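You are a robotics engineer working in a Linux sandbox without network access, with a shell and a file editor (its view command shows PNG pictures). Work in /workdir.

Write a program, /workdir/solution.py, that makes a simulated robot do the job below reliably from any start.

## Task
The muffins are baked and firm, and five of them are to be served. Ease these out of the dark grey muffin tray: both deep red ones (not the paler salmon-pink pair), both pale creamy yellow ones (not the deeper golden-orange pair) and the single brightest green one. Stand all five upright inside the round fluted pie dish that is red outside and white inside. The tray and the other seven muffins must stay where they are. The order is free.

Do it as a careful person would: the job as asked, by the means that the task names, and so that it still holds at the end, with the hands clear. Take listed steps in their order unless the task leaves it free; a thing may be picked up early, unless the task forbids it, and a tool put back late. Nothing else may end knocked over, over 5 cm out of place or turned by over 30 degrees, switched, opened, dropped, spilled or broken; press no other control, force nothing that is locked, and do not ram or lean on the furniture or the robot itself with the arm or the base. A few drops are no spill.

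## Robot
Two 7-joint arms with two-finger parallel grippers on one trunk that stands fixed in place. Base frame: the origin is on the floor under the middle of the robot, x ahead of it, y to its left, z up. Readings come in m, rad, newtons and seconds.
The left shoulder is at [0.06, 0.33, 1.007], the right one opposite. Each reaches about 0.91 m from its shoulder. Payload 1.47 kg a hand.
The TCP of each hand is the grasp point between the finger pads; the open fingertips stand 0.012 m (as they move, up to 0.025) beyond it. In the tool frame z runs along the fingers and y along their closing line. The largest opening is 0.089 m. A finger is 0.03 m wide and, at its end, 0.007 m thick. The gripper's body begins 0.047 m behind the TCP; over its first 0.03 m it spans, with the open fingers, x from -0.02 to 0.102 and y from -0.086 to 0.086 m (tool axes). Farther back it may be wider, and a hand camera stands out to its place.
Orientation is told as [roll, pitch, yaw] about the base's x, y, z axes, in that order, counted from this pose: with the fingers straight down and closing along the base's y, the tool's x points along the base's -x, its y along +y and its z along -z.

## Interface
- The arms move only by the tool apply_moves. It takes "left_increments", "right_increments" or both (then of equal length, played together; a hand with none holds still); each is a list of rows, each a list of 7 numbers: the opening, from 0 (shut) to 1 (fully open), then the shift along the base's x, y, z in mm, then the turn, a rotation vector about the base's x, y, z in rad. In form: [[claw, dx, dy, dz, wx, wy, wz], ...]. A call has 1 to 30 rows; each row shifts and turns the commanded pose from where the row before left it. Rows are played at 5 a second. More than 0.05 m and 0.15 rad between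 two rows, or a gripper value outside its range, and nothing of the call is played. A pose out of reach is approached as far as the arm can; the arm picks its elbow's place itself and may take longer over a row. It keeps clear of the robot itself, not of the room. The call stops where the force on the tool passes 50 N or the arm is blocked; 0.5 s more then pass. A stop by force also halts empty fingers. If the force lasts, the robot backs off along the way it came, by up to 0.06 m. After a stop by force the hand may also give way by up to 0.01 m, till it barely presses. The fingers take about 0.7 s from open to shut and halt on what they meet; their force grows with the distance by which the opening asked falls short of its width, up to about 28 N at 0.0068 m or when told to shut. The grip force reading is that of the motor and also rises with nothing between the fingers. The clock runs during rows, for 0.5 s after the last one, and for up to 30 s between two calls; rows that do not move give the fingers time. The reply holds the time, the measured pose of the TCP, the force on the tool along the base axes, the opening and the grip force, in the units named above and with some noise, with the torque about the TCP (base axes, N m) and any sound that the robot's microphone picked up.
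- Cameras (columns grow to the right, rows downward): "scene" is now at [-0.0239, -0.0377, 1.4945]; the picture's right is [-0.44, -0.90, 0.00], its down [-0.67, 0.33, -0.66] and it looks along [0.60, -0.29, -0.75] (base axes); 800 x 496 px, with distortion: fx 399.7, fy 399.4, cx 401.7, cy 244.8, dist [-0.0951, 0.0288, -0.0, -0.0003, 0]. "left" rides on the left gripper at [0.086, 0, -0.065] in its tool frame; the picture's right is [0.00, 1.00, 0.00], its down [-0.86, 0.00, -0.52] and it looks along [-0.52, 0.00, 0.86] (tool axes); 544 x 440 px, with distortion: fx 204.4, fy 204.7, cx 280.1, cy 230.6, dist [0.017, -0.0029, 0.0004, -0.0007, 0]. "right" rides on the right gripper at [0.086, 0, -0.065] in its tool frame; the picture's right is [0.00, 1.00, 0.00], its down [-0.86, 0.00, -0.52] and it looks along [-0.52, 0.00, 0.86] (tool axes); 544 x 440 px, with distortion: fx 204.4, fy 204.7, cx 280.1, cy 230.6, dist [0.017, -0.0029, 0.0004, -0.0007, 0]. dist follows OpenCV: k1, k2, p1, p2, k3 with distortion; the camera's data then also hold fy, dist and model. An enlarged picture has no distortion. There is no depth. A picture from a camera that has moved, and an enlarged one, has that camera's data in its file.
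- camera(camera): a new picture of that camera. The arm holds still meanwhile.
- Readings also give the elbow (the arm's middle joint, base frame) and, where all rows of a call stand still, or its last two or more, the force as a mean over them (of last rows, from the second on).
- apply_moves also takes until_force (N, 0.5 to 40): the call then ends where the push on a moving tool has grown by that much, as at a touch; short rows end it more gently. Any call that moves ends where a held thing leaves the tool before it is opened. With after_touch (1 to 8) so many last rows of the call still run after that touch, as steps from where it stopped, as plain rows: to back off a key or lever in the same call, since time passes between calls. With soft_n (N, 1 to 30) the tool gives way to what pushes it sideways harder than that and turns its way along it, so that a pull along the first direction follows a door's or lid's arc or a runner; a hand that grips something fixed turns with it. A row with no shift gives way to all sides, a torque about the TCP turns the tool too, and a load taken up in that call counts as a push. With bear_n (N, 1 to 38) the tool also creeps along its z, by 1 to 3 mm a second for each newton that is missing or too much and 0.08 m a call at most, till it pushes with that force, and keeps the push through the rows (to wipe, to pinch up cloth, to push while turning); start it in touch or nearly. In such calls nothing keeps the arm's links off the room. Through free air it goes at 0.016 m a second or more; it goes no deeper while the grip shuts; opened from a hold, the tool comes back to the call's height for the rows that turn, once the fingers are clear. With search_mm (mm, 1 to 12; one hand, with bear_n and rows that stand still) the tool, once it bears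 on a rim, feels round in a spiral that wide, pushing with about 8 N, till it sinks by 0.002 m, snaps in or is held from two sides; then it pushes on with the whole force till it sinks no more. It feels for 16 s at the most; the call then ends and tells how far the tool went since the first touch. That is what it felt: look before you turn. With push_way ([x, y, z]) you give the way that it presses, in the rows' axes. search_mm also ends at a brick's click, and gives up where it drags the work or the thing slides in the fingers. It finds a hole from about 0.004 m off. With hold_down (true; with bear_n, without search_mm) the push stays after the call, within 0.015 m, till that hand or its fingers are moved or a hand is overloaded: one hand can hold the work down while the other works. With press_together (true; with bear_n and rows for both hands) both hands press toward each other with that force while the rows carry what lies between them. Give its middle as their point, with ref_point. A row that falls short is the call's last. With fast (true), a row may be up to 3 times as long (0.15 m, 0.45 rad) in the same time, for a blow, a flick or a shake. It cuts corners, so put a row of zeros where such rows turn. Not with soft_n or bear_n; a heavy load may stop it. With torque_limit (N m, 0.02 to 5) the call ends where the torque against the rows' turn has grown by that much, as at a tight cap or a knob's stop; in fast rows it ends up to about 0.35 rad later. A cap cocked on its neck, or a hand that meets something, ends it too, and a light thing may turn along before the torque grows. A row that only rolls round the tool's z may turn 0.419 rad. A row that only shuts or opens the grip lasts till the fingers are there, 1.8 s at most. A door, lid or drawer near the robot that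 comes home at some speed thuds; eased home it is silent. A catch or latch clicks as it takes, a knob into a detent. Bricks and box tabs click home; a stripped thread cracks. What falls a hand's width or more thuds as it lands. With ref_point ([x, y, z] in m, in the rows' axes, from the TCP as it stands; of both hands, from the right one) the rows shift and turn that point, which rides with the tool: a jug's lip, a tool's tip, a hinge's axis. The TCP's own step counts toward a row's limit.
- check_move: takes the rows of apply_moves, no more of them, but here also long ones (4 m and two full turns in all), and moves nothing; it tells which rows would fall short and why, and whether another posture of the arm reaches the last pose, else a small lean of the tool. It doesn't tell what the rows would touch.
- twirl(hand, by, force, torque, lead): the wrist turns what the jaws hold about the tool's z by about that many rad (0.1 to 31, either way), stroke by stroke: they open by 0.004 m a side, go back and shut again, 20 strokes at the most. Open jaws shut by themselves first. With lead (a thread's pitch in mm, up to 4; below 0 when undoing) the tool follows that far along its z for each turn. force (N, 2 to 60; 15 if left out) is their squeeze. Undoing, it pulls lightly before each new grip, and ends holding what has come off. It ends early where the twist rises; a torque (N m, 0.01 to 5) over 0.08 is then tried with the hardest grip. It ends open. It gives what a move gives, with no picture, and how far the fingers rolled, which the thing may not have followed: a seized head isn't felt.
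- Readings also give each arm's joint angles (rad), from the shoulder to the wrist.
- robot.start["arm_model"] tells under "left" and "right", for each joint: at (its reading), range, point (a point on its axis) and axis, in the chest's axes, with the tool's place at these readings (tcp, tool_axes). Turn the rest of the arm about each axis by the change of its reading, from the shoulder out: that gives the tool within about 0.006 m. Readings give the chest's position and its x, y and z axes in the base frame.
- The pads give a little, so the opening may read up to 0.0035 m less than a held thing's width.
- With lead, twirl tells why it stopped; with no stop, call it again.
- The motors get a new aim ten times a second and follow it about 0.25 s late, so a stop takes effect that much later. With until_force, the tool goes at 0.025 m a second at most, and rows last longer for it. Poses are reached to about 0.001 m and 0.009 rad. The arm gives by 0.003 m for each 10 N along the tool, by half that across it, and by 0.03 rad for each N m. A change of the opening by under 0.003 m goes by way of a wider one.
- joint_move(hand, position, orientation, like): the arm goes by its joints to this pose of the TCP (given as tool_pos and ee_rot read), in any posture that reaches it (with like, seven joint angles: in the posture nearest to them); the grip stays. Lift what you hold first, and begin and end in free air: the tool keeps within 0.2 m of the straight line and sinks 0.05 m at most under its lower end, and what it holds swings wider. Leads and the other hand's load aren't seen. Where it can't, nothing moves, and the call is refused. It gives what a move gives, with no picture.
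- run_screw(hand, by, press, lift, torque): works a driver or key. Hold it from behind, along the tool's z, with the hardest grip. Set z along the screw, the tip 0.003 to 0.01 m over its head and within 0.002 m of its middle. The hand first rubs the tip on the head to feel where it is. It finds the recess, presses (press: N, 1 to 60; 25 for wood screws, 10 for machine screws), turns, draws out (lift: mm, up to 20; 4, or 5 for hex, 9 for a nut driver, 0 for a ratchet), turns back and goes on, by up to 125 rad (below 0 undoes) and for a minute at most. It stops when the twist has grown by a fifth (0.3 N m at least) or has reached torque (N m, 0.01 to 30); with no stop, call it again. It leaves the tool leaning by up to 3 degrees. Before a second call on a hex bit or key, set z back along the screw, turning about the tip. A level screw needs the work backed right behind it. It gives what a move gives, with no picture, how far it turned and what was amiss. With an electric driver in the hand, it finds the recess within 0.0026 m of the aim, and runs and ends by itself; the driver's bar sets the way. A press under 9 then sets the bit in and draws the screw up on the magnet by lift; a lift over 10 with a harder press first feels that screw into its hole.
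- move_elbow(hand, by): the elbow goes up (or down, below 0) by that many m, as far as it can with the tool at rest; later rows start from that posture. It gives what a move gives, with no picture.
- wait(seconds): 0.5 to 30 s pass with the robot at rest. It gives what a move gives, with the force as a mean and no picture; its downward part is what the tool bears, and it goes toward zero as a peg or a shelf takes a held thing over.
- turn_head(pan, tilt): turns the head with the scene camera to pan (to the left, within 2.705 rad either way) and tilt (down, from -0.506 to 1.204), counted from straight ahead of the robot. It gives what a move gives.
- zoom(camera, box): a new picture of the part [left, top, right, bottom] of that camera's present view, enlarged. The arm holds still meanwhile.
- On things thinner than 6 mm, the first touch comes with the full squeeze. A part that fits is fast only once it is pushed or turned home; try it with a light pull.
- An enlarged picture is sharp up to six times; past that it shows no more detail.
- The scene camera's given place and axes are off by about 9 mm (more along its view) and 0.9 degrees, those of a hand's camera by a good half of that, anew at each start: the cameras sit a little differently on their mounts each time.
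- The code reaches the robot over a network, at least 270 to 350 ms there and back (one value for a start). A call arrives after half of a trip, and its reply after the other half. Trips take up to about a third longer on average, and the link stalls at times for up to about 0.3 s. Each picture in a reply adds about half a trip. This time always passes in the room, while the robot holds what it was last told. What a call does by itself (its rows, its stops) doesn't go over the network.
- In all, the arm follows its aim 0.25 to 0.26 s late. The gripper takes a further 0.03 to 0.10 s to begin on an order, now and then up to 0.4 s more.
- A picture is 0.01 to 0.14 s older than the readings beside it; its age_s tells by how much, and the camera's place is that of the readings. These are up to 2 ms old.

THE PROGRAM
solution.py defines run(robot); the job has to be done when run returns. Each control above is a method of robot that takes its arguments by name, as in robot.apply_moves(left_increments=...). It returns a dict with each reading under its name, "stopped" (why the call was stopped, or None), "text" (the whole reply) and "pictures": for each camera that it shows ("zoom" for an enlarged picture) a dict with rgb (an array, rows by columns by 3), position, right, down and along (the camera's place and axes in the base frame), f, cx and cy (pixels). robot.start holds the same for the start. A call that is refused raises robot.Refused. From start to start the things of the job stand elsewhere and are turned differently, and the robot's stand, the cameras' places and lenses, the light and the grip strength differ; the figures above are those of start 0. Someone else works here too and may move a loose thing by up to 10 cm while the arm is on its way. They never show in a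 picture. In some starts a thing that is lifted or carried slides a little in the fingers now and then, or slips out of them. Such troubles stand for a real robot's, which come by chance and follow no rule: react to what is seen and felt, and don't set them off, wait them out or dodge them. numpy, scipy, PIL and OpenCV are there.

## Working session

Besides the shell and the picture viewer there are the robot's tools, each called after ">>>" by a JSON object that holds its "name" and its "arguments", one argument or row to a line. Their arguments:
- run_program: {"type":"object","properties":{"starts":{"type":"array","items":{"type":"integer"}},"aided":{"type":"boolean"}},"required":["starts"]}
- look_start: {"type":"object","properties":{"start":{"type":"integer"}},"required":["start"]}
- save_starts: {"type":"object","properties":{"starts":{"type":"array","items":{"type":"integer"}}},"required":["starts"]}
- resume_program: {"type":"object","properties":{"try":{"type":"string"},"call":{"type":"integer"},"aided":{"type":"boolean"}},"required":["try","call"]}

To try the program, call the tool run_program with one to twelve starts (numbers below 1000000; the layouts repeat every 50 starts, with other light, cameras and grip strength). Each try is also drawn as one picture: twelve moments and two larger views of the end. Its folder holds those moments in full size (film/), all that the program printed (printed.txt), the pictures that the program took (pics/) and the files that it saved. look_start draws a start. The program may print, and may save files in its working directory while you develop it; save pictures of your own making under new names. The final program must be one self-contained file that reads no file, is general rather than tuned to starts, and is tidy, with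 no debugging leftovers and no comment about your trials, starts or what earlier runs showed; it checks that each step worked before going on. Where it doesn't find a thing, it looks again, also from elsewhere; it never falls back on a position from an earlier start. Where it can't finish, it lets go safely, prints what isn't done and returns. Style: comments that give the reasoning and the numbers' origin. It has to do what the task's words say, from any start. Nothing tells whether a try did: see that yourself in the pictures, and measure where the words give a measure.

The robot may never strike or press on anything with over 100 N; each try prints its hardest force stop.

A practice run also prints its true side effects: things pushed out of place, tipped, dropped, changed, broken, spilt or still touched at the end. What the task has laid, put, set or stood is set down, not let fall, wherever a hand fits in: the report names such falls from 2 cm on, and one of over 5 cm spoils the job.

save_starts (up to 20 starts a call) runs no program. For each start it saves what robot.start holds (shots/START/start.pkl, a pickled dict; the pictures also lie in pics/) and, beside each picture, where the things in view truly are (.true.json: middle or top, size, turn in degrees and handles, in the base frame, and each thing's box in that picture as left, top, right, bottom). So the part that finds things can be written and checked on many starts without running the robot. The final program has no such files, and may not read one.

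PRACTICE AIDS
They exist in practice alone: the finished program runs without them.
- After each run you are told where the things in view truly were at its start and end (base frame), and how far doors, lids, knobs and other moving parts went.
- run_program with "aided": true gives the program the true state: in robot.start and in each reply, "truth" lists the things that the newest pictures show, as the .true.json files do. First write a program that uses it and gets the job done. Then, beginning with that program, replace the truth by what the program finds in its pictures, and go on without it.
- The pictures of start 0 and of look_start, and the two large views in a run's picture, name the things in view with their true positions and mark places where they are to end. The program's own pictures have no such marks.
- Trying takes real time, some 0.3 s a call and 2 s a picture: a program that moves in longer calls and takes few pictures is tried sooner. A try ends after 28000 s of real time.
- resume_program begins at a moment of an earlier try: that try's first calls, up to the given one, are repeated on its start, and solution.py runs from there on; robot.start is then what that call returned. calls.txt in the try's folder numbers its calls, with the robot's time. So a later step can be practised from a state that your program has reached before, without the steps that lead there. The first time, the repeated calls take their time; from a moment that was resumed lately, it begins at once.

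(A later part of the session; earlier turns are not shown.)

View /workdir/dev/m.png

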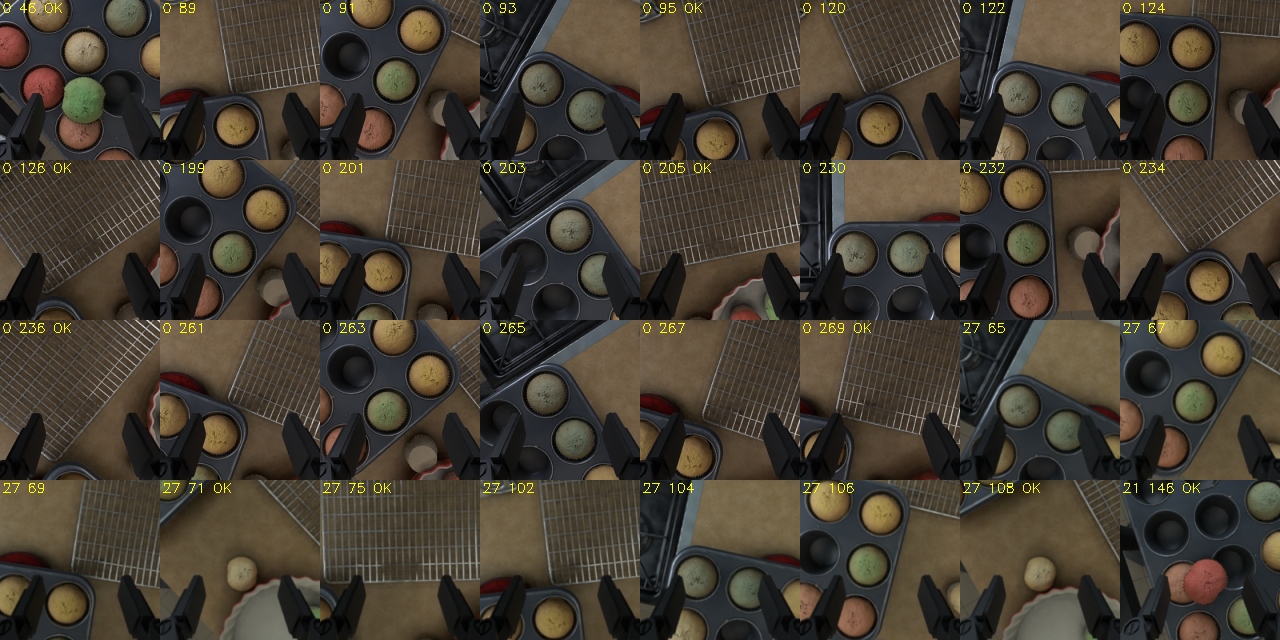

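```bash
cd /workdir && ls && wc dev/p1.py dev/p2.py dev/p3.py && cat dev/p1.py
```

```text
dev
pics
runs
shots
solution.py
start0
  432  2794 20472 dev/p1.py
   99   580  4833 dev/p2.py
  402  2581 21308 dev/p3.py
  933  5955 46613 total
"""Serve five muffins: ease them out of the tray and stand them in the pie dish.

The right hand does the work, guided by its own camera. The head camera only tells it
roughly where the tray and the dish are.

A muffin sits sunk in its cup with a gap of 4 mm round it, and a finger is 7 mm thick
and 30 mm wide. So the hand leans by 45 degrees and works just one corner of each finger
into the gap. That pinch is too shallow for a carry, so the muffin is first stood on the
tray's top, between four cups, and taken again low on its wall. The muffins keep a dent
where they are squeezed; the fingers therefore close to set widths and never fully.

Places in the horizontal plane are complex numbers, x + iy, in the base frame.
Lengths are in metres, the hand's angles in degrees.
"""
from collections import Counter, namedtuple
from itertools import combinations

import cv2
import numpy as np
from scipy.ndimage import gaussian_filter, gaussian_filter1d
from scipy.optimize import least_squares
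from scipy.spatial.transform import Rotation

# Measured sizes of the things.
PITCH = 0.0835       # from cup to cup of the 4 x 3 tray; a cup's mouth has a radius of 0.035
MUFFIN_R = 0.031     # at the rim of the paper case; 0.022 at the foot
RIM_HEIGHT = 0.026   # of that rim over the foot; the dome rises 0.012 more
RIM_SUNK = 0.0015    # of that rim under the tray's top, while the muffin is in its cup
DISH_R = 0.127       # mean radius of the fluted rim
DISH_FLOOR_R = 0.098
DISH_DEPTH = 0.038
CELLS = np.array([complex(i - 1.5, j - 1) for j in range(3) for i in range(4)])  # cups, in pitches

# From the robot's data.
SHOULDER = complex(0.06, -0.33)
FULL_OPEN = 0.0888
CAMERA_AT = np.array([0.086, 0.0, -0.065])  # the hand camera's place and axes in the tool frame
CAMERA_AXES = np.array([[0.0, 1.0, 0.0], [-0.8555, 0.0, -0.5178], [-0.5178, 0.0, 0.8555]])
CAMERA_TILT = 31  # at this lean of the hand its camera looks straight down


# ---------------------------------------------------------------------------- geometry

def reach(opening):
    """Measured distance from the TCP to the fingertips, which swing forward as they close."""
    return np.interp(opening, [0.0, 0.0443, 0.0532, 0.0619, 0.071, 0.0801, 0.0888],
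                     [0.0243, 0.0236, 0.0225, 0.0207, 0.0185, 0.0159, 0.0124])


def xyz(place, z):
    place = np.asarray(place)
    return np.stack([place.real, place.imag, np.broadcast_to(z, place.shape)], -1)


def direction(degrees):
    return np.exp(1j * np.radians(degrees))


def ring(count):
    return direction(np.arange(count) * 360 / count)


def grid(middle, half, step):
    steps = np.arange(-half, half + step / 2, step)
    return middle + steps[:, None] + 1j * steps[None, :]


def distance_to(places, others):
    """For each place, how far off the nearest of the others is."""
    return np.abs(np.asarray(places)[..., None] - np.array(others, complex)).min(-1, initial=np.inf)


def similarity(source, target):
    """Least-squares factor and offset with target = factor * source + offset."""
    spread = source - source.mean()
    factor = np.vdot(spread, target - target.mean()) / np.vdot(spread, spread).real
    return factor, target.mean() - factor * source.mean()


def fit_circle(points, centre, radius, slack):
    """Robust circle through edge points: centre, radius and which points lie on it."""
    def errors(c):
        return np.abs(points - complex(c[0], c[1])) - c[2]
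    c = least_squares(errors, [centre.real, centre.imag, radius],
                      loss="cauchy", f_scale=slack / 2, x_scale=slack).x
    return complex(c[0], c[1]), c[2], np.abs(errors(c)) < slack


def fit_lattice(spots):
    """Best 4 x 3 lattice through the spots: spots on it, its middle, its step along the long side.

    The step may be a quarter off the pitch, since the spots' height is only guessed.
    """
    best = (0, 0.0, None, None)
    for origin in spots:
        for step in spots - origin:
            if not 0.75 * PITCH < abs(step) < 1.3 * PITCH:
                continue
            start = origin
            for _ in range(2):
                cell = (spots - start) / step
                index = np.rint(cell)
                on = (np.abs(cell - index) < 0.2) & (np.abs(index) < 3.7)  # 3.6: the diagonal
                if on.sum() < 4:
                    break
                step, start = similarity(index[on], spots[on])
            else:
                middles = -CELLS
                misses = np.abs(cell[:, None, None] - middles[:, None] - CELLS).min(0)
                counts = (misses < 0.2).sum(1)
                k = counts.argmax()
                fit = (counts[k], -np.minimum(misses[k], 0.2).sum(), start + middles[k] * step, step)
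                best = max(best, fit, key=lambda f: f[:2])
    return best[0], best[2], best[3]


# ---------------------------------------------------------------------------- pictures

class View:
    """A picture that is read at places on a horizontal plane; what it can't see reads NaN."""

    def __init__(self, picture, mount=np.zeros(6), opening=None):
        self.picture = picture
        self.lens = np.array([[picture["f"], 0, picture["cx"]],
                              [0, picture.get("fy", picture["f"]), picture["cy"]], [0, 0, 1.0]])
        self.dist = np.array(picture.get("dist", np.zeros(5)), float)
        self.rgb = np.asarray(picture["rgb"], np.float32) + 4.0  # keeps ratios tame in the dark
        self.correct(mount)
        if opening is not None:
            self.rgb[self._gripper(opening, mount)] = np.nan

    def correct(self, mount):
        """Allow for the camera's seat: a shift and a rotation vector in its own axes."""
        axes = np.array([self.picture[k] for k in ("right", "down", "along")], float)
        self.origin = np.array(self.picture["position"], float) + mount[:3] @ axes
        self.axes = Rotation.from_rotvec(mount[3:]).as_matrix() @ axes

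    def _gripper(self, opening, mount):
        """Pixels that show the hand itself: both fingers, their links and the body below them."""
        mask = np.zeros(self.rgb.shape[:2], np.uint8)
        turn = Rotation.from_rotvec(mount[3:]).as_matrix()
        y, z = opening / 2, reach(opening)
        finger = [(y, z), (y + 0.007, z), (y, z - 0.04), (y + 0.016, z - 0.035)]
        link = [(y + 0.003, z - 0.04), (y + 0.018, z - 0.035), (y + 0.04, z - 0.068), (y - 0.002, -0.047)]
        for side in (-1, 1):
            for part in (finger, link):
                corners = np.array([(x, side * y, z) for y, z in part for x in (-0.015, 0.015)])
                local = ((corners - CAMERA_AT) @ CAMERA_AXES.T - mount[:3]) @ turn.T
                image = (local / local[:, 2:]) @ self.lens[:2].T
                cv2.fillConvexPoly(mask, cv2.convexHull(image.astype(np.int32)), 1)
        mask[int(self.lens[1, 2] + 0.75 * self.lens[1, 1]):] = 1
        return cv2.dilate(mask, np.ones((7, 7), np.uint8)) > 0

    def pixels(self, place, z):
        """OpenCV's lens model; it only holds near the picture, so far rays are sent outside it."""
        local = (xyz(place, z) - self.origin) @ self.axes.T
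        depth = np.maximum(local[..., 2], 1e-6)
        x, y = local[..., 0] / depth, local[..., 1] / depth
        r2 = np.minimum(x * x + y * y, 4.0)
        k1, k2, p1, p2, k3 = self.dist
        gain = 1 + r2 * (k1 + r2 * (k2 + r2 * k3))
        u = self.lens[0, 0] * (x * gain + 2 * p1 * x * y + p2 * (r2 + 2 * x * x)) + self.lens[0, 2]
        v = self.lens[1, 1] * (y * gain + p1 * (r2 + 2 * y * y) + 2 * p2 * x * y) + self.lens[1, 2]
        return np.where((r2 < 4.0)[..., None], np.stack([u, v], -1), -99.0)

    def colours(self, place, z):
        uv = self.pixels(np.atleast_2d(place), z).astype(np.float32)
        rgb = cv2.remap(self.rgb, uv, None, cv2.INTER_LINEAR, borderValue=(np.nan,) * 3)
        return rgb.reshape(np.shape(place) + (3,))

    def shifted(self, place, z, new_z):
        """Where the ray through a place at height z is at height new_z."""
        foot = complex(*self.origin[:2])
        return foot + (place - foot) * (self.origin[2] - new_z) / (self.origin[2] - z)

    def by_size(self, place, z, seen_size, true_size):
        """True place and height of a thing of known size that was read at a guessed height."""
        true_z = self.origin[2] - (self.origin[2] - z) * true_size / seen_size
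        return self.shifted(place, z, true_z), true_z


# Colours are compared as ratios, which shade and exposure leave alone, and only with other
# colours from the same camera, which share its cast.

def tint(rgb):
    """Green and blue against red, as logarithms."""
    return np.log(rgb[..., 1:] / rgb[..., :1])


def warmth(rgb):
    """Every muffin has less blue than red or green; the grey tray and the white dish have not."""
    return rgb[..., :2].max(-1) - rgb[..., 2]


def brightness(rgb):
    return np.log(rgb.max(-1))


def whiteness(rgb):
    return np.log(rgb.min(-1))


def dome_colours(view, place, z):
    """Colours of the inner part of the dome of a muffin whose rim is at height z."""
    return view.colours(place + np.outer(ring(16), [0.006, 0.011, 0.015, 0.019]).ravel(), z + 0.006)


def tint_at(view, place, z):
    tints = tint(dome_colours(view, place, z))
    seen = np.isfinite(tints).all(1)
    return np.median(tints[seen], 0) if seen.mean() > 0.4 else np.full(2, np.nan)


def alike(tints, colour):
    """Muffins of one kind stay within 0.11 of their mean tint, wherever they stand."""
    return np.linalg.norm(tints - colour, axis=-1) < 0.15


def around(image, radius, step, count):
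    """The image of a grid as read at `count` points on a circle round each of its places."""
    pad = int(radius / step) + 2
    padded = cv2.copyMakeBorder(image, pad, pad, pad, pad, cv2.BORDER_CONSTANT, value=(np.nan,) * 3)
    rows, cols = image.shape[:2]
    offsets = np.rint(ring(count) * radius / step) + pad * (1 + 1j)
    return np.stack([padded[int(o.real):int(o.real) + rows, int(o.imag):int(o.imag) + cols] for o in offsets])


def peaks(places, score, apart, least, most):
    """Up to `most` places with the best scores over `least`, no two nearer than `apart`."""
    score = np.nan_to_num(score, nan=-np.inf)
    found = []
    while len(found) < most and score.max() > least:
        found.append(places.flat[score.argmax()])
        score[np.abs(places - found[-1]) < apart] = -np.inf
    return np.array(found, complex)


def patches(places, mask, radius):
    """Middles of the parts of a grid's mask that hold a circle of this radius."""
    step = abs(places[0, 1] - places[0, 0])
    solid = cv2.morphologyEx(mask.astype(np.uint8), cv2.MORPH_CLOSE, np.ones((3, 3), np.uint8))
    depth = cv2.GaussianBlur(cv2.distanceTransform(solid, cv2.DIST_L2, 5) * step, (5, 5), 0)
    return peaks(places, depth, 0.04, radius, 16)


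Circle = namedtuple("Circle", "centre radius on seen")  # on, seen: shares of the whole round


def outline(view, centre, z, feature, radius, spans, slack, rays=48):
    """The circle where a feature of the colour falls most steeply outward, or None.

    It is sought within each of the spans of the last guess in turn; slack is how far
    an edge point may be off the circle.
    """
    for span in spans:
        radii = radius + np.linspace(-span, span, 41)
        profile = feature(view.colours(centre + ring(rays)[:, None] * radii, z))
        seen = np.isfinite(profile).all(1)
        smoothing = 0.7 * slack / (radii[1] - radii[0])
        at = gaussian_filter1d(profile[seen], smoothing, axis=1, order=1, mode="nearest").argmin(1)
        good = (at > 0) & (at < len(radii) - 1)
        if good.sum() < rays / 4:
            return None
        points = centre + ring(rays)[seen][good] * radii[at[good]]
        centre, radius, on = fit_circle(points, centre, radius, slack)
    return Circle(centre, radius, on.sum() / rays, seen.mean())


# ---------------------------------------------------------------------------- muffins

def spots_on_dark(view, middle, half, z):
    """Rough places of muffins in the tray: warm 15 mm round, grey metal 40 mm round."""
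    step = 0.003
    places = grid(middle, half, step)
    warm = np.maximum(warmth(cv2.GaussianBlur(view.colours(places, z), (3, 3), 0)), 0)
    inside = around(warm, 0.015, step, 8)
    outside = np.nan_to_num(around(warm, 0.040, step, 16))
    score = (inside.min(0) - np.sort(outside, 0)[-3]) / np.nanmedian(view.rgb)
    score = cv2.GaussianBlur(np.nan_to_num(np.maximum(score, 0)), (0, 0), 1.5)
    return peaks(places, score, 0.045, 0.02, 24)


def muffin_in_cup(view, guess, z):
    """Exact place of a muffin that sits straight in its dark cup, or None."""
    found = outline(view, guess, z, brightness, MUFFIN_R, (0.009, 0.004), 0.0012)
    if found and found.on > 0.6 and abs(found.radius - MUFFIN_R) < 0.004:
        return found.centre


def standing_muffin(view, guess, z):
    """Exact place of a muffin that stands upright with its rim at height z, or None.

    Its edge shows by warmth on white and by brightness on darker ground; the slack allows
    for the fingers' dents. One on its side is not round, one 25 mm too high looks 4 mm
    too large, and an upturned one shows smooth paper, where a dome's crust varies by 3 % or more.
    """
    for feature in (lambda rgb: warmth(np.log(rgb)), brightness):
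        found = outline(view, guess, z, feature, MUFFIN_R, (0.012, 0.006), 0.002)
        if (found and found.on > max(0.35, 0.62 * found.seen) and abs(found.radius - MUFFIN_R) < 0.003
                and abs(found.centre - guess) < 0.015):
            crust = brightness(view.colours(grid(found.centre, 0.01, 0.002), z + 0.01))
            return found.centre if np.std(crust) > 0.025 else None


def cup_holds(view, cup, z, colour):
    """Whether a muffin of this tint sits in a cup, straight or askew.

    An empty cup mirrors a muffin's tint, but with at most 0.8 of the picture's median
    brightness, where a dome has 1.4 or more.
    """
    lit = np.nanmedian(dome_colours(view, cup, z).max(-1)) > np.nanmedian(view.rgb)
    return lit and alike(tint_at(view, cup, z), colour)


def roundness(view, places, z, colour):
    """How clearly, from 0 to 1, a muffin of this tint has its rim at height z round each place of a grid.

    The tint alone won't do, since wood has that of the yellow ones: the colour must change
    all round the place. A wire rack does that too, but its changes cancel out.
    """
    step = abs(places[0, 1] - places[0, 0])
    rgb = view.colours(places, z)
    logs = np.log(rgb)
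    change = around(logs, MUFFIN_R - 0.006, step, 24) - around(logs, MUFFIN_R + 0.003, step, 24)
    edge = np.minimum(np.linalg.norm(change, axis=-1) / 0.3, 1)
    seen = np.maximum(np.isfinite(edge).sum(0), 20)
    stands_out = np.linalg.norm(np.nansum(change, 0), axis=-1) / seen > 0.2
    return alike(tint(cv2.GaussianBlur(rgb, (9, 9), 3)), colour) * stands_out * np.nansum(edge, 0) / seen


def likely_strays(views, places, z, colour, twins):
    """Places at which two neighbouring views of a sweep both show such a muffin, best first.

    twins holds the place and height of each muffin of this tint that is accounted for.
    """
    scores = np.array([roundness(view, places, z, colour)
                       * (distance_to(places, [view.shifted(*twin, z) for twin in twins]) > 0.025)
                       for view in views])
    return peaks(places, gaussian_filter(np.minimum(scores[1:], scores[:-1]).max(0), 1), 0.04, 0.7, 3)


def calibrate(views, places, z):
    """The camera's seat, the muffins' places, their rims' height and the pixels left over.

    The fingers must meet a 4 mm gap, and the camera's given pose is off by about 5 mm and
    0.009 rad. Views with the wrist turned and leaned differently pin that error down.
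    """
    def errors(q):
        misses = [q[:6] / ([0.005] * 3 + [0.009] * 3), (q[7:] - guess[7:]) / 0.05]
        for view, (which, pixels) in zip(views, sightings):
            view.correct(q[:6])
            misses.append((view.pixels((q[7::2] + 1j * q[8::2])[which], q[6]) - pixels).ravel() / grain)
        return np.concatenate(misses)

    grain = 0.5  # pixels by which an outline's centre may be off
    q = guess = np.concatenate([np.zeros(6), [z], np.column_stack([places.real, places.imag]).ravel()])
    for rough in (True, False):
        sightings = []
        for view in views:
            starts = places
            if rough:
                spots = np.append(spots_on_dark(view, places.mean(), 0.25, z), np.inf)
                nearest = spots[np.abs(spots[:, None] - places).argmin(0)]
                starts = np.where(np.abs(nearest - places) < 0.03, nearest, places)
            fits = [muffin_in_cup(view, start, z) for start in starts]
            which = [k for k, fit in enumerate(fits) if fit]
            if len(which) < 5:
                return q[:6], places, z, np.inf
            sightings.append((which, view.pixels(np.array([fits[k] for k in which]), z)))
        q = least_squares(errors, q, loss="soft_l1", f_scale=2.0, x_scale=0.001).x
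        places, z = q[7::2] + 1j * q[8::2], q[6]
    left_over = errors(q)[len(q) - 1:] * grain
    return q[:6], places, z, np.sqrt(np.mean(left_over ** 2))


def choose(tints):
    """The cups of the wanted muffins by kind, or None if the colours don't part clearly.

    Only the order counts, which no colour cast changes. From the least green to the most:
    two deep red, two pink, four orange or yellow, three dull green, the bright green one.
    The two creamy yellow ones have more blue than the orange pair.
    """
    order = np.argsort(tints[:, 0])
    warm = order[4:8][np.argsort(tints[order[4:8], 1])]
    gaps = [*np.diff(tints[order, 0])[[1, 3, 7, 10]], tints[warm[2], 1] - tints[warm[1], 1]]
    if np.isfinite(tints).all() and min(gaps) > 0.03:
        return {"red": list(order[:2]), "yellow": list(warm[2:]), "green": [order[-1]]}


# ---------------------------------------------------------------------------- the dish

def dish_rims(view, middle, half, z):
    """Circles of the dish's size that are white just inside and darker just outside, best first."""
    step = 0.005
    places = grid(middle, half + DISH_R, step)
    rgb = cv2.GaussianBlur(view.colours(places, z), (3, 3), 0)
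    white = whiteness(rgb)
    inside = np.where(brightness(rgb) - white > 0.45, -np.inf, white)  # more colour than any cast gives
    edge = around(inside, DISH_R - 0.009, step, 40) - around(white, DISH_R + 0.011, step, 40)
    edge = np.clip(edge, -0.15, 0.4) / 0.4  # clipped, so that no short stretch outvotes the rest
    score = np.nansum(edge, 0) / np.maximum(np.isfinite(edge).sum(0), 16)
    for guess in peaks(places, cv2.GaussianBlur(score, (3, 3), 0), 0.06, 0.4, 4):
        found = outline(view, guess, z, whiteness, DISH_R, (0.018, 0.009), 0.004, rays=96)  # flutes: 4 mm
        if found and found.on > max(0.3, 0.7 * found.seen) and abs(found.radius - DISH_R) < 0.012:
            yield found


def red_dish(view, middle, half, z):
    """Centre of such a rim with a red wall under its near side, in a slanting view, or None."""
    for level in (z, z - 0.025, z + 0.025):
        for found in dish_rims(view, middle, half, level):
            centre, rim_z = view.by_size(found.centre, level, found.radius, DISH_R)
            toward = complex(*view.origin[:2]) - centre
            rays = toward / abs(toward) * direction(np.linspace(-50, 50, 15))
            wall = view.colours(centre + rays[:, None] * (DISH_R + np.linspace(0, 0.02, 11)), rim_z)
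            if (tint(wall)[..., 0] < -0.6).any(1).mean() > 0.5:  # the wall reads about -1.2, wood -0.2
                return centre


def things_in_dish(view, centre, z):
    """Place of each muffin in the dish, and whether it stands upright on the floor.

    Five muffins cover a third of the dish, so the median colour is its own white. Against
    that the palest dome has a warmth of 0.16 and the dish itself one of under 0.05.
    """
    places = grid(centre, DISH_R, 0.002)
    rgb = cv2.GaussianBlur(view.colours(places, z), (5, 5), 0)
    within = (np.abs(places - centre) < DISH_R - 0.01) & np.isfinite(rgb).all(-1)
    white = np.median(rgb[within] / rgb[within][:, :1], 0)
    for guess in patches(places, within & (warmth(np.log(rgb / white)) > 0.09), 0.012):
        place = standing_muffin(view, guess, z)
        yield place or guess, bool(place) and abs(place - centre) < DISH_FLOOR_R - 0.02
```

```bash
cd /workdir && cat dev/p2.py
```

```text
# ---------------------------------------------------------------------------- the arm

LEAN = 45  # puts the corners of the square fingertips lowest

# place and z are those of the point midway between the fingertips. They point toward
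# the heading, lean by so much from straight down, and close across the heading.
Pose = namedtuple("Pose", "place z heading lean opening")


def tool_axes(heading, lean):
    return Rotation.from_euler("ZY", [heading, -lean], degrees=True).as_matrix() @ np.diag([1.0, -1.0, -1.0])


def fingertip(opening, lean):
    """A pose's point in the tool frame: the tips' middle when upright, their low corner at full lean."""
    return np.array([-0.015 * lean / LEAN, 0.0, reach(opening)])


def heading_at(place):
    """Away from the shoulder; near it more to the left, so that the arm need not fold tightly."""
    offset = place - SHOULDER
    return np.degrees(np.angle(offset)) + np.interp(abs(offset), [0.45, 0.62], [50, 0])


class Arm:
    """The right arm and its camera."""

    def __init__(self, robot):
        self.robot = robot
        self.mount = np.zeros(6)
        self._read(robot.start)
        self.pose = self._measured(FULL_OPEN)

    def _read(self, reply):
        self.tcp = np.array(reply["right_tool_pos"], float)
        self.axes = Rotation.from_euler("xyz", reply["right_ee_rot"]).as_matrix() @ np.diag([-1.0, 1.0, -1.0])
        self.opening = reply["right_opening"]
        self.grip = reply["right_gripper_force"]
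        self.stopped = reply.get("stopped")
        self.aim = self.tcp, self.axes

    def _measured(self, opening_asked):
        # The wrist starts at a heading of 180 and has room to turn down from there, not up.
        heading = (np.degrees(np.arctan2(self.axes[0, 1], -self.axes[1, 1])) + 135) % 360 - 135
        lean = np.degrees(np.arcsin(self.axes[2, 0]))
        x, y, z = self.tcp + self.axes @ fingertip(self.opening, lean)
        return Pose(complex(x, y), z, heading, lean, opening_asked)

    def move(self, *waypoints, pace=0.04, rest=0, pressing=False, **options):
        """Go straight through the waypoints and tell whether the last one was reached.

        A waypoint holds the fields of the pose that change, and perhaps its own pace (the
        way per row). `rest` still rows follow. With `pressing` the arm ends under load, so
        the next move goes on from where it was sent and not from where it stands.
        """
        poses = [self.pose]
        for change in waypoints:
            start = poses[-1]
            goal = start._replace(**{k: v for k, v in change.items() if k != "pace"})
            way = np.hypot(abs(goal.place - start.place), goal.z - start.z)
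            turn = np.hypot(goal.heading - start.heading, goal.lean - start.lean)
            count = int(np.ceil(max(way / change.get("pace", pace), turn / 7.5, 1) - 1e-6))
            poses += [Pose(*(a + (b - a) * k / count for a, b in zip(start[:4], goal)), goal.opening)
                      for k in range(1, count + 1)]
        rows, (tcp, axes) = [], self.aim
        for pose in poses[1:] + poses[-1:] * rest:
            new_axes = tool_axes(pose.heading, pose.lean)
            new_tcp = xyz(pose.place, pose.z) - new_axes @ fingertip(pose.opening, pose.lean)
            shift, turn = new_tcp - tcp, Rotation.from_matrix(new_axes @ axes.T).as_rotvec()
            parts = int(max(np.linalg.norm(shift) / 0.049, np.linalg.norm(turn) / 0.149)) + 1  # a row's limits
            rows += [[pose.opening / FULL_OPEN, *(np.append(shift * 1000, turn) / parts).tolist()]] * parts
            tcp, axes = new_tcp, new_axes
        for first in range(0, len(rows), 30):
            self._read(self.robot.apply_moves(right_increments=rows[first:first + 30], **options))
            if self.stopped:
                break
        arrived = not self.stopped and np.linalg.norm(self.tcp - tcp) < 0.007  # it gives 0.003 m per 10 N
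        self.pose = poses[-1] if arrived else self._measured(poses[-1].opening)
        if arrived and pressing:
            self.aim = tcp, axes
        return arrived

    def holding(self):
        """A muffin pushes back with 0.7 to 3 N, empty fingers read under 0.3; a low reading is taken again."""
        if self.grip < 0.5:
            self.move(rest=2)
        return self.grip >= 0.5

    def look(self):
        return View(self.robot.camera(camera="right")["pictures"]["right"], self.mount, self.opening)

    def look_at(self, place, z, heading, lean, distance):
        """Aim the camera at a point. A pose that falls short still gives a true view."""
        x, y, z = xyz(place, z) + tool_axes(heading, lean) @ (
            fingertip(FULL_OPEN, lean) - CAMERA_AT - distance * CAMERA_AXES[2])
        self.move(Pose(complex(x, y), z, heading, lean, FULL_OPEN)._asdict())
        return self.look()
```

```bash
cd /workdir && sed -n 1,330p dev/p3.py
```

```text
# ---------------------------------------------------------------------------- the job

WANTED = Counter(red=2, yellow=2, green=1)

WIDE = 0.064         # opening that just clears a muffin
HOLD = 0.047         # opening for the carry: 3 mm a side into the wall, at about 1.5 N
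GRIP_HEIGHT = 0.011  # of the fingertips over the muffin's foot; on the tray this clears the other domes
HOVER = 0.043        # of the fingertips over the tray's top: above a muffin that stands on it
CARRY = 0.038        # the same with a muffin in hand: its foot is then 15 mm above the domes
RING = 0.063         # five muffins on this circle are 12 mm apart and 13 mm from the dish's wall

# The pinch, row by row: depth under the tray's top and opening, in mm. The cup is a cone, so
# the fingers must close as they sink; smaller steps than 3 mm would open them first. They end
# at 44 mm, about 2 N: any wider and the muffin may creep out. The tray sinks a little on its
# soft pad, which keeps the push near 4 N. On their way in the fingers press the muffin down;
# easing them off twice lets it spring up between them, for a grip 4 mm deeper.
ENTRY = [(1, 61), (2, 61), (3, 55.5), (3, 55.5), (6, 55.5), (8, 52), (10, 52), (12, 48.5), (13, 48.5)] + [(15, 44)] * 3
RESEAT = [(12, 53)] * 3 + [(14, 49.5), (15, 49.5)] + [(16, 44)] * 3
PINCH_TURNS = [0, -12, 8, -20, 0]  # each new try at a cup comes from another side


class GiveUp(Exception):
    """The job cannot be carried on."""


class Job:
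    def __init__(self, robot):
        self.robot = robot
        self.arm = Arm(robot)
        self.home = self.arm.pose
        self.cups = self.tints = None  # of the twelve muffins, in the order of CELLS
        self.rim_z = self.top = None   # heights of their rims and of the tray's top
        self.colours = {}              # mean tint of each wanted kind
        self.waiting = {}              # kind of the wanted muffin in each cup that still holds one
        self.emptied = set()
        self.dish = self.dish_z = None  # centre and height of its rim
        self.in_dish = []               # (place, kind); no kind unless it is a wanted muffin, upright
        self.tries = Counter()          # by cup, and for strays by kind

    # ------------------------------------------------------------------------ finding things

    def head_views(self, first):
        """Pictures from the head, across the counter, with the arm moved out of the way if need be."""
        if first:
            yield View(self.robot.start["pictures"]["scene"])
        aside = self.home._replace(place=self.home.place - 0.25j, z=self.home.z + 0.08)
        for pose in (self.arm.pose, self.home, aside):
            self.arm.move(pose._asdict())
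            for pan in (-0.6, -1.1, 0.0, 0.6):
                self.robot.turn_head(pan=pan, tilt=0.75)
                yield View(self.robot.camera(camera="scene")["pictures"]["scene"])

    def spot_tray(self, first):
        """The tray's rough middle and height; its pitch gives the scale."""
        def views():
            yield View(self.robot.start["pictures"]["right"], opening=self.arm.opening) if first else self.arm.look()
            yield from self.head_views(first)

        level = self.robot.start["chest position"][2]  # a guess at the height of work on a counter
        for view in views():
            count, middle, step = fit_lattice(spots_on_dark(view, SHOULDER + 0.5, 0.7, level))
            if count >= 7:
                return view.by_size(middle, level, abs(step), PITCH)
        raise GiveUp("the muffin tray was not found")

    def clear_left_hand(self, middle):
        """The right hand works up to 0.25 m left of the tray's middle; the idle left one keeps 0.42 m off."""
        shift = min(middle.imag + 0.42 - self.robot.start["left_tool_pos"][1], 0.3)
        if shift > 0.01:
            self.robot.apply_moves(left_increments=[[1, 0, shift * 1000 / 10, 0, 0, 0, 0]] * 10)

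    def survey(self):
        """Calibrate the hand's camera on the full tray and pick the five muffins."""
        middle, z = self.spot_tray(first=True)
        self.clear_left_hand(middle)
        for attempt in range(4):
            facing = heading_at(middle)
            stands = [(170, 8, 0.27), ((170 + facing) / 2, 20, 0.25), (facing, CAMERA_TILT, 0.29), (facing, LEAN, 0.19)]
            views = [self.arm.look_at(middle, z, heading, lean, distance + 0.01 * attempt)
                     for heading, lean, distance in stands]
            count, found, step = fit_lattice(spots_on_dark(views[2], middle, 0.35, z))
            if count < 7:
                middle, z = self.spot_tray(first=False)
                continue
            middle = found
            mount, places, level, error = calibrate(views, middle + step * CELLS, z)
            if error > 0.5:  # pixels; more means that the tray did not stay put between the views
                continue
            tints = np.nanmedian([[tint_at(view, place, level) for place in places] for view in views], 0)
            chosen = choose(tints)
            if chosen:
                self.arm.mount, self.cups, self.tints = mount, places, tints
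                self.rim_z, self.top = level, level + RIM_SUNK
                self.colours = {kind: tints[cups].mean(0) for kind, cups in chosen.items()}
                self.waiting = {cup: kind for kind, cups in chosen.items() for cup in cups}
                return
        raise GiveUp("the twelve muffins could not be told apart")

    def track_tray(self, view):
        """Bring the cups' places up to date from the muffins in view; their tints tell which is which."""
        spots = spots_on_dark(view, self.cups.mean(), 0.3, self.rim_z)
        fits = (muffin_in_cup(view, spot, self.rim_z) for spot in spots)
        seen = [(place, tint_at(view, place, self.rim_z)) for place in fits if place]
        pairs = np.array([(self.cups[k], place) for k in range(12) for place, colour in seen
                          if np.linalg.norm(colour - self.tints[k]) < 0.12]).reshape(-1, 2)
        best = np.zeros(len(pairs), bool)
        for a, b in combinations(pairs, 2):
            # Two pairs fix a shift and a turn. A muffin has 4 mm of play in its cup.
            if abs(a[0] - b[0]) > 0.05 and abs(abs(a[0] - b[0]) - abs(a[1] - b[1])) < 0.004:
                turn = np.exp(1j * np.angle((a[1] - b[1]) / (a[0] - b[0])))
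                agree = np.abs((pairs[:, 0] - a[0]) * turn + a[1] - pairs[:, 1]) < 0.005
                best = max(best, agree, key=np.sum)
        unmoved = np.abs(pairs[:, 0] - pairs[:, 1]) < 0.008
        if unmoved.sum() >= max(2, best.sum()):
            best = unmoved
        elif best.sum() < 4:  # too few to believe in a move, since each colour comes twice
            return False
        source, target = pairs[best].T
        turn = np.exp(1j * np.angle(similarity(source, target)[0]))
        self.cups = (self.cups - source.mean()) * turn + target.mean()
        return True

    def look_over_tray(self):
        for shift, distance in [(0, 0.29), (0.06, 0.34), (-0.06j, 0.34), (0.06j, 0.34)]:
            middle = self.cups.mean() + shift
            view = self.arm.look_at(middle, self.top, heading_at(middle), CAMERA_TILT, distance)
            if self.track_tray(view):
                return view
        raise GiveUp("the tray is no longer to be seen")

    def spot_dish(self, first):
        """The dish's rough place; only the head's slanting view shows its red outside."""
        self.look_over_tray()
        for view in self.head_views(first):
            found = red_dish(view, self.cups.mean(), 0.8, self.top)
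            if found:
                self.dish, self.dish_z = found, self.top - 0.012  # its rim is that much lower than the tray's top
                return
        raise GiveUp("the pie dish was not found")

    def kind_of(self, colour):
        return next((kind for kind, mean in self.colours.items() if alike(colour, mean)), None)

    def look_in_dish(self):
        """Measure the dish from above, and see what stands in it."""
        for _ in range(5):
            view = self.arm.look_at(self.dish, self.dish_z, heading_at(self.dish), 35, 0.25)
            rim = next(dish_rims(view, self.dish, 0.2, self.dish_z), None)
            if not rim:
                self.spot_dish(first=False)
                continue
            aimed_at = self.dish
            self.dish, self.dish_z = view.by_size(rim.centre, self.dish_z, rim.radius, DISH_R)
            if abs(self.dish - aimed_at) < 0.035:  # else the fingers may hide a part of it
                z = self.dish_z - DISH_DEPTH + RIM_HEIGHT
                self.in_dish = [(place, self.kind_of(tint_at(view, place, z)) if upright else None)
                                for place, upright in things_in_dish(view, self.dish, z)]
                return
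        raise GiveUp("the pie dish could not be seen from above")

    def missing(self):
        return WANTED - Counter(kind for _, kind in self.in_dish)

    # ------------------------------------------------------------------------ out of the tray

    def junction(self, cup):
        """The flat of the tray between four cups, this one among them, nearest to the tray's middle."""
        step, middle = similarity(CELLS, self.cups)
        corners = [CELLS[cup] + 0.5 * complex(i, j) for i in (-1, 1) for j in (-1, 1)]
        places = [middle + step * cell for cell in corners if abs(cell.real) < 1.2 and abs(cell.imag) < 0.7]
        return min(places, key=lambda place: abs(place - middle) + 0.1 * abs(place - self.dish))

    def hover_over_cup(self, cup, turn):
        """Bring the fingers over a cup. Gives the place to pinch at, or None if its muffin is gone."""
        for _ in range(4):
            # The tray overhangs its pad. With a heading past 50 degrees the push on a corner cup tips it.
            heading = min(heading_at(self.cups[cup]), 50) + turn
            arrived = self.arm.move(Pose(self.cups[cup], self.top + HOVER, heading, LEAN, WIDE)._asdict())
            view = self.arm.look()
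            if not self.track_tray(view):
                self.look_over_tray()
            elif arrived and abs(self.cups[cup] - self.arm.pose.place) < 0.012:
                # One that sits askew has no clean outline; the pinch then aims at the cup itself.
                place = muffin_in_cup(view, self.cups[cup], self.rim_z) or self.cups[cup]
                return place if cup_holds(view, place, self.rim_z, self.tints[cup]) else None
        raise GiveUp("the hand could not be brought over the tray")

    def standing_below(self, z, colour):
        """Exact place of an upright muffin of this tint at the fingers, with its rim at height z, or None."""
        view = self.arm.look()
        for shift in [0, *(0.012 * ring(6))]:  # an outline is only found from about this near
            found = standing_muffin(view, self.arm.pose.place + shift, z)
            if found and alike(tint_at(view, found, z), colour):
                return found
        return None

    def ease_out(self, cup, place):
        """Pinch the muffin and stand it on the tray's top. Gives its place there, or None."""
        arm, top = self.arm, self.top
        if not arm.move(dict(place=place, z=top + 0.004), pace=0.005, rest=1, until_force=5):  # a finger met a dome
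            arm.move(dict(z=top + HOVER))
            return None
        pinch = [dict(z=top - depth / 1000, opening=opening / 1000) for depth, opening in ENTRY + 2 * RESEAT]
        if not arm.move(*pinch, pressing=True, until_force=15):  # the fingers missed the gap
            arm.move(dict(opening=0.054), dict(z=top + 0.004), dict(z=top + HOVER, opening=WIDE), pace=0.005)
            return None
        # Its foot hangs 19 mm under the fingertips, so it crosses the tray's top 11 mm up.
        carried = arm.move(dict(z=top, pace=0.0045), dict(z=top + 0.030, pace=0.01),
                           dict(place=self.junction(cup), pace=0.02), dict(z=top + 0.020, pace=0.005))
        arm.move(dict(opening=WIDE))
        found = carried and self.standing_below(top + RIM_HEIGHT, self.tints[cup])
        if not found:
            arm.move(dict(z=top + HOVER), pace=0.012)
        return found

    def close_and_lift(self):
        self.arm.move(dict(opening=HOLD), rest=2)
        self.arm.move(dict(z=self.arm.pose.z + 0.008, pace=0.004), dict(z=self.top + CARRY, pace=0.015))
        if self.arm.holding():
            return True
        self.let_go()
        return False

    def fetch_from(self, cup):
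        """Take the muffin of this cup in hand, and tell whether that worked."""
        turn = PINCH_TURNS[self.tries[cup]]
        self.tries[cup] += 1
        place = self.hover_over_cup(cup, turn)
        standing = place and self.ease_out(cup, place)
        if place and not standing and self.hover_over_cup(cup, turn):
            return False  # still in its cup
        del self.waiting[cup]
        self.emptied.add(cup)
        if not standing:
            return False  # astray
        self.arm.move(dict(place=standing, z=self.top + GRIP_HEIGHT), pace=0.006)
        return self.close_and_lift()

    # ------------------------------------------------------------------------ muffins astray

    def sweep(self, kind):
        """Search the way from the tray to the dish; gives the places and rim heights worth a closer look."""
        tray = self.cups.mean()
        span, along = abs(self.dish - tray), (self.dish - tray) / abs(self.dish - tray)
        aside = 0.04j * along * (self.tries[kind] % 3 - 1)  # each search looks from elsewhere
        stops = tray + aside + along * np.arange(-0.1, span + 0.15, 0.1)
        views = [self.arm.look_at(stop, self.top, heading_at(stop), CAMERA_TILT, 0.26) for stop in stops]
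        on_tray = self.top + RIM_HEIGHT + 0.002             # a little more, as it may rest on a dome
        low = self.dish_z - DISH_DEPTH + RIM_HEIGHT - 0.003  # between the dish's floor and the counter
        twins = [(self.cups[cup], self.rim_z) for cup, other in self.waiting.items() if other == kind]
        twins += [(place, low) for place, other in self.in_dish if other == kind]
        for z, places in [(on_tray, grid(tray, 0.18, 0.0025)), (low, grid(stops.mean(), span / 2 + 0.2, 0.0025))]:
            for place in likely_strays(views, places, z, self.colours[kind], twins):
                yield place, z

    def roomy_headings(self, place, z):
        """Headings for a grip on a stray muffin, those with the most room for the fingers first."""
        turns = np.arange(-45, 46, 15)
        headings = heading_at(place) + turns
        fingers = place + np.outer(direction(headings), [0.04j, -0.04j])
        neighbours = [other for other, _ in self.in_dish if abs(other - place) > 0.02]
        rooms = [distance_to(fingers, self.dish + (DISH_R - 0.012) * ring(48)),  # the wall, half way up
                 distance_to(fingers, neighbours) - MUFFIN_R]
        if z < self.top:  # beside the tray, whose edge is 0.05 m from the outer cups
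            rooms.append(distance_to(fingers, self.cups) - 0.05)
        room = np.minimum(np.min(rooms, (0, 2)), 0.02)
        return headings[np.argsort(0.00001 * np.abs(turns) - room)]

    def fetch_stray(self, kind):
        """Take up a muffin that has left the hand on the way, and tell whether that worked."""
        arm, colour = self.arm, self.colours[kind]
        attempt = self.tries[kind]
        self.tries[kind] += 1
        view = self.look_over_tray()
        for cup in self.emptied:
            if cup_holds(view, self.cups[cup], self.rim_z, colour):  # it must be eased out again
                self.emptied.remove(cup)
                self.waiting[cup], self.tints[cup] = kind, colour
                return False
        for guess, z in self.sweep(kind):
            # At a lean of 30 degrees the gripper's body stays above the tray even with the tips on the counter.
            arm.move(Pose(guess, self.top + 0.06, self.roomy_headings(guess, z)[attempt], 30, 0.075)._asdict())
            place = self.standing_below(z, colour)
            if not place:
                continue
            arm.move(dict(place=place), dict(z=z - RIM_HEIGHT + GRIP_HEIGHT - 0.003, pace=0.005), until_force=3)
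            if arm.pose.z < z - 0.007:  # else a finger met something before it was well under the rim
                return self.close_and_lift()
            arm.move(dict(z=self.top + 0.06))
        return False

    # ------------------------------------------------------------------------ into the dish

    def free_spot(self, heading):
        """The next place in the dish.

        Of the rings of five places that fit what is there, the roomiest is taken, and it is
        filled from the far side, so that the hand never reaches over a muffin.
        """
        taken = [place for place, _ in self.in_dish]
        best = None
        for turn in range(-36, 36, 2):
            spots = self.dish + RING * direction(heading + turn) * ring(5)[[0, 1, 4, 2, 3]]
            room = np.minimum(distance_to(spots, taken), 2 * MUFFIN_R + 0.012)
            free = room > 2 * MUFFIN_R + 0.004
            score = (free.sum(), room[free].sum() - 0.00003 * abs(turn))
            if free.any() and (best is None or score > best[0]):
                best = score, spots[free][0]
        if best:
            return best[1]
        spots = grid(self.dish, RING, 0.003).ravel()
        spots = spots[np.abs(spots - self.dish) < RING]
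        return spots[distance_to(spots, taken).argmax()]

    def lower_onto(self, ground):
        """Lower the muffin till it bears, and tell whether it did so on the ground at this height.

        That comes at GRIP_HEIGHT, give or take 8 mm; on another muffin it comes 30 mm sooner.
        """
        self.arm.move(dict(z=ground - 0.003), pace=0.005, until_force=2)
        return self.arm.pose.z < ground + 2 * GRIP_HEIGHT

    def let_go(self):
        """Open just enough to clear the dented muffin, and rise straight off it."""
        z = self.arm.pose.z
        self.arm.move(dict(opening=WIDE - 0.002), {}, {}, dict(z=z + 0.03, pace=0.012),
                      dict(z=max(z + 0.03, self.top + HOVER)))
```

```bash
cd /workdir && sed -n '331,$p' dev/p3.py
```

```text
    def put_back(self):
        """Stand the muffin in hand on the middle of the tray."""
        for _ in range(2):
            place = self.junction(np.abs(CELLS).argmin())
            self.arm.move(dict(z=self.top + CARRY), dict(place=place, heading=min(heading_at(place), 50)), pace=0.035)
            self.track_tray(self.arm.look())
        self.lower_onto(self.top)
        self.let_go()

    def set_in_dish(self):
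        """Stand the muffin in hand in the dish, or else back on the tray. The next look shows how it went."""
        arm = self.arm
        for _ in range(6):
            heading = heading_at(self.dish)
            spot = self.free_spot(heading)
            arrived = arm.move(dict(z=self.top + CARRY), dict(place=spot, heading=heading), pace=0.035)
            if not arm.holding():
                self.let_go()
                return
            rim = next(dish_rims(arm.look(), self.dish, 0.15, self.dish_z), None)
            if not rim:
                break
            shift = rim.centre - self.dish
            if abs(shift) > 0.008:  # more than this close view is off by: the dish has been moved
                self.dish += shift
                self.in_dish = [(place + shift, kind) for place, kind in self.in_dish]
            elif arrived and self.lower_onto(self.dish_z - DISH_DEPTH):
                self.let_go()
                return
            else:
                self.in_dish.append((spot, None))
        self.put_back()

    # ------------------------------------------------------------------------ the whole

    def work(self):
        self.survey()
        self.spot_dish(first=True)
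        # The outermost muffin goes last: by then the tray is lighter on its side and won't tip under the pinch.
        light_side = CELLS[list(self.waiting)].mean()
        while True:
            self.look_in_dish()
            missing = self.missing()
            cups = [cup for cup, kind in self.waiting.items() if kind in missing and self.tries[cup] < len(PINCH_TURNS)]
            searches = 2 if cups else 5  # a stray goes first, since it lies in the way of the others
            astray = [kind for kind in missing - Counter(self.waiting.values()) if self.tries[kind] < searches]
            if astray:
                in_hand = self.fetch_stray(astray[0])
            elif cups:
                in_hand = self.fetch_from(min(cups, key=lambda c: (self.tries[c], (CELLS[c] / light_side).real)))
            else:
                return
            if in_hand:
                self.set_in_dish()

    def withdraw(self):
        if self.arm.pose.opening <= HOLD and self.arm.holding():
            self.put_back()
        self.arm.move(dict(z=self.arm.pose.z + 0.05))


def run(robot):
    job = Job(robot)
    try:
        job.work()
    except (GiveUp, robot.Refused) as reason:
        print("Stopped:", reason)
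        job.withdraw()
    for kind, count in job.missing().items():
        print(f"Not done: {count} {kind} muffin(s) not seen upright in the dish.")
    if not job.missing():
        print("Done: all five muffins stand in the dish.")
```

```bash
cd /workdir && cat dev/an.py && cat dev/wrap.py && cat dev/sh.sh && ls runs | tail -30 && ls runs/024_start12 && ls runs/024_start12/pics | tail -30
```

```text
import sys,pickle,numpy as np,glob
sys.path.insert(0,'/workdir/dev')
from lib import rpy2R,corner
def load(d): return pickle.load(open(d+'/log.pkl','rb'))
def walk(L):
    last=L[0]
    for i,d in enumerate(L):
        if 'right_tool_pos' in d: last=d
        c=np.array(last['right_tool_pos'])+rpy2R(last['right_ee_rot'])@corner(last['right_opening'])
        M=[t for t in d.get('truth',[]) if t['name'].endswith('muffin')]
        m=min(M,key=lambda t:np.linalg.norm(np.array(t['centre'])-c)) if M else None
        tin=[t for t in d.get('truth',[]) if t['name']=='muffin tin']
        yield i,d,last,c,m,(tin[0] if tin else None)
def detail(dr,a,b):
    for i,d,l,c,m,tin in walk(load(dr)):
        if a<=i<=b:
            print(i,d['call'][:6],(d['who'] or [''])[-1].split(':')[0][:12],'t%.0f'%l['clock'],'c',np.round(c,3),'o%.0f g%.1f Fz%.1f'%(l['right_opening']*1000,l['right_gripper_force'],l['right_wrist_force'][2]),
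              m and (m['name'][:3],np.round((np.array(m['centre'])-c)*1000).astype(int).tolist(),m.get('tilt','')),tin and tin['tilt'],(d.get('stopped') or '')[:28])
if __name__=='__main__':
    if len(sys.argv)>2: detail(sys.argv[1],int(sys.argv[2]),int(sys.argv[3]))
    else:
      for dr in sorted(glob.glob('runs/%s_*'%sys.argv[1])):
        out=''
        for i,d,l,c,m,tin in walk(load(dr)):
            w=(d['who'] or [''])[-1].split(':')[0]
            if d['call']!='apply_moves' or m is None: continue
            dz=(c[2]-m['centre'][2])*1000; dx=np.linalg.norm(c[:2]-m['centre'][:2])*1000
            if w=='hover_over_cup': out+='\n  %d %s:'%(i,m['name'][:3])
            elif w in('ease_out','take','set_in_dish') and l['right_opening']<0.053: out+=' %s%.0f%s%s'%({'ease_out':'','take':'T','set_in_dish':'D'}[w],dz,'(dx%.0f)'%dx if dx>5 else '',{'':'','the force on the tool c':'*'}.get((d['stopped'] or '')[:23],'!'))+('/%d°'%tin['tilt'] if tin and tin['tilt']>1 else '')
        print(dr,out.replace('\n  ',' | '))


import pickle, sys, time, traceback
_run = run
_LOG = []
class _Proxy:
    def __init__(s, r):
        s._r = r; s.Refused = r.Refused; s.start = {k: v for k, v in r.start.items() if k != 'truth'}; _LOG.append(dict(r.start, call='start', who=''))
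    def __getattr__(s, name):
        def f(**k):
            rep = getattr(s._r, name)(**k)
            who = [fr.name + ':%d' % fr.lineno for fr in traceback.extract_stack()[-6:-1] if fr.name not in ('run', 'move', 'look', '_run', '<listcomp>', '<module>')]
            _LOG.append(dict(rep, call=name, args=k, who=who[-2:], real=time.time()))
            return {k: v for k, v in rep.items() if k != 'truth'}
        return f
def run(robot):
    import io, contextlib
    out = io.StringIO()
    pass
    try:
        with contextlib.redirect_stdout(out): _run(_Proxy(robot))
    finally:
        pickle.dump(_LOG, open('log.pkl', 'wb')); open('out.txt', 'w').write(out.getvalue()); print(out.getvalue()[-60:])
for d in "$@"; do echo == $d; cat runs/$d/out.txt | grep -v "hover_over\|spot_\|ease_out (\|fetch_from True\|lower_onto True\|set_in_dish None\|lift True" | sed "s/np.complex128//; s/look_in_dish None/LD/; s/standing_below/sb/; s/'//g; s/ellow//g; s/reen//g" | cut -c1-70 | tr '\n' '|' ; echo; done
020_start13
020_start15
020_start27
020_start7
020_start732
021_start0
021_start1
021_start3
021_start4
021_start5
021_start6
021_start7
021_start9
022_start9
023_start0
023_start1
023_start15
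023_start21
023_start27
023_start3
023_start4
023_start9
024_start10
024_start11
024_start12
024_start14
024_start17
024_start2
024_start36
024_start8
calls.txt
film
film.png
log.pkl
out.txt
pics
printed.txt
solution.py
137_right.json
137_right.png
139_right.json
139_right.png
141_right.json
141_right.png
143_right.json
143_right.png
145_right.json
145_right.png
148_right.json
148_right.png
150_right.json
150_right.png
156_right.json
156_right.png
159_right.json
159_right.png
163_right.json
163_right.png
167_right.json
167_right.png
170_right.json
170_right.png
176_right.json
176_right.png
181_right.json
181_right.png
186_right.json
186_right.png
```

```bash
cd /workdir && sh dev/sh.sh 024_start12 | cut -c1-220 | tail -70
```

```text
== 024_start12
14 LD []|21 sb (0.48-0.08j) |30 LD [g]|37 sb (0.479-0.082j) |FAULT 42 drop at row 5 of 10|46 LD [g]|64 sb (0.467-0.231j) |67 fetch_stray True |73 LD [y, g]|80 sb (0.476-0.082j) |89 LD [red, y, g]|96 sb (0.474+0.001j) |FA
```

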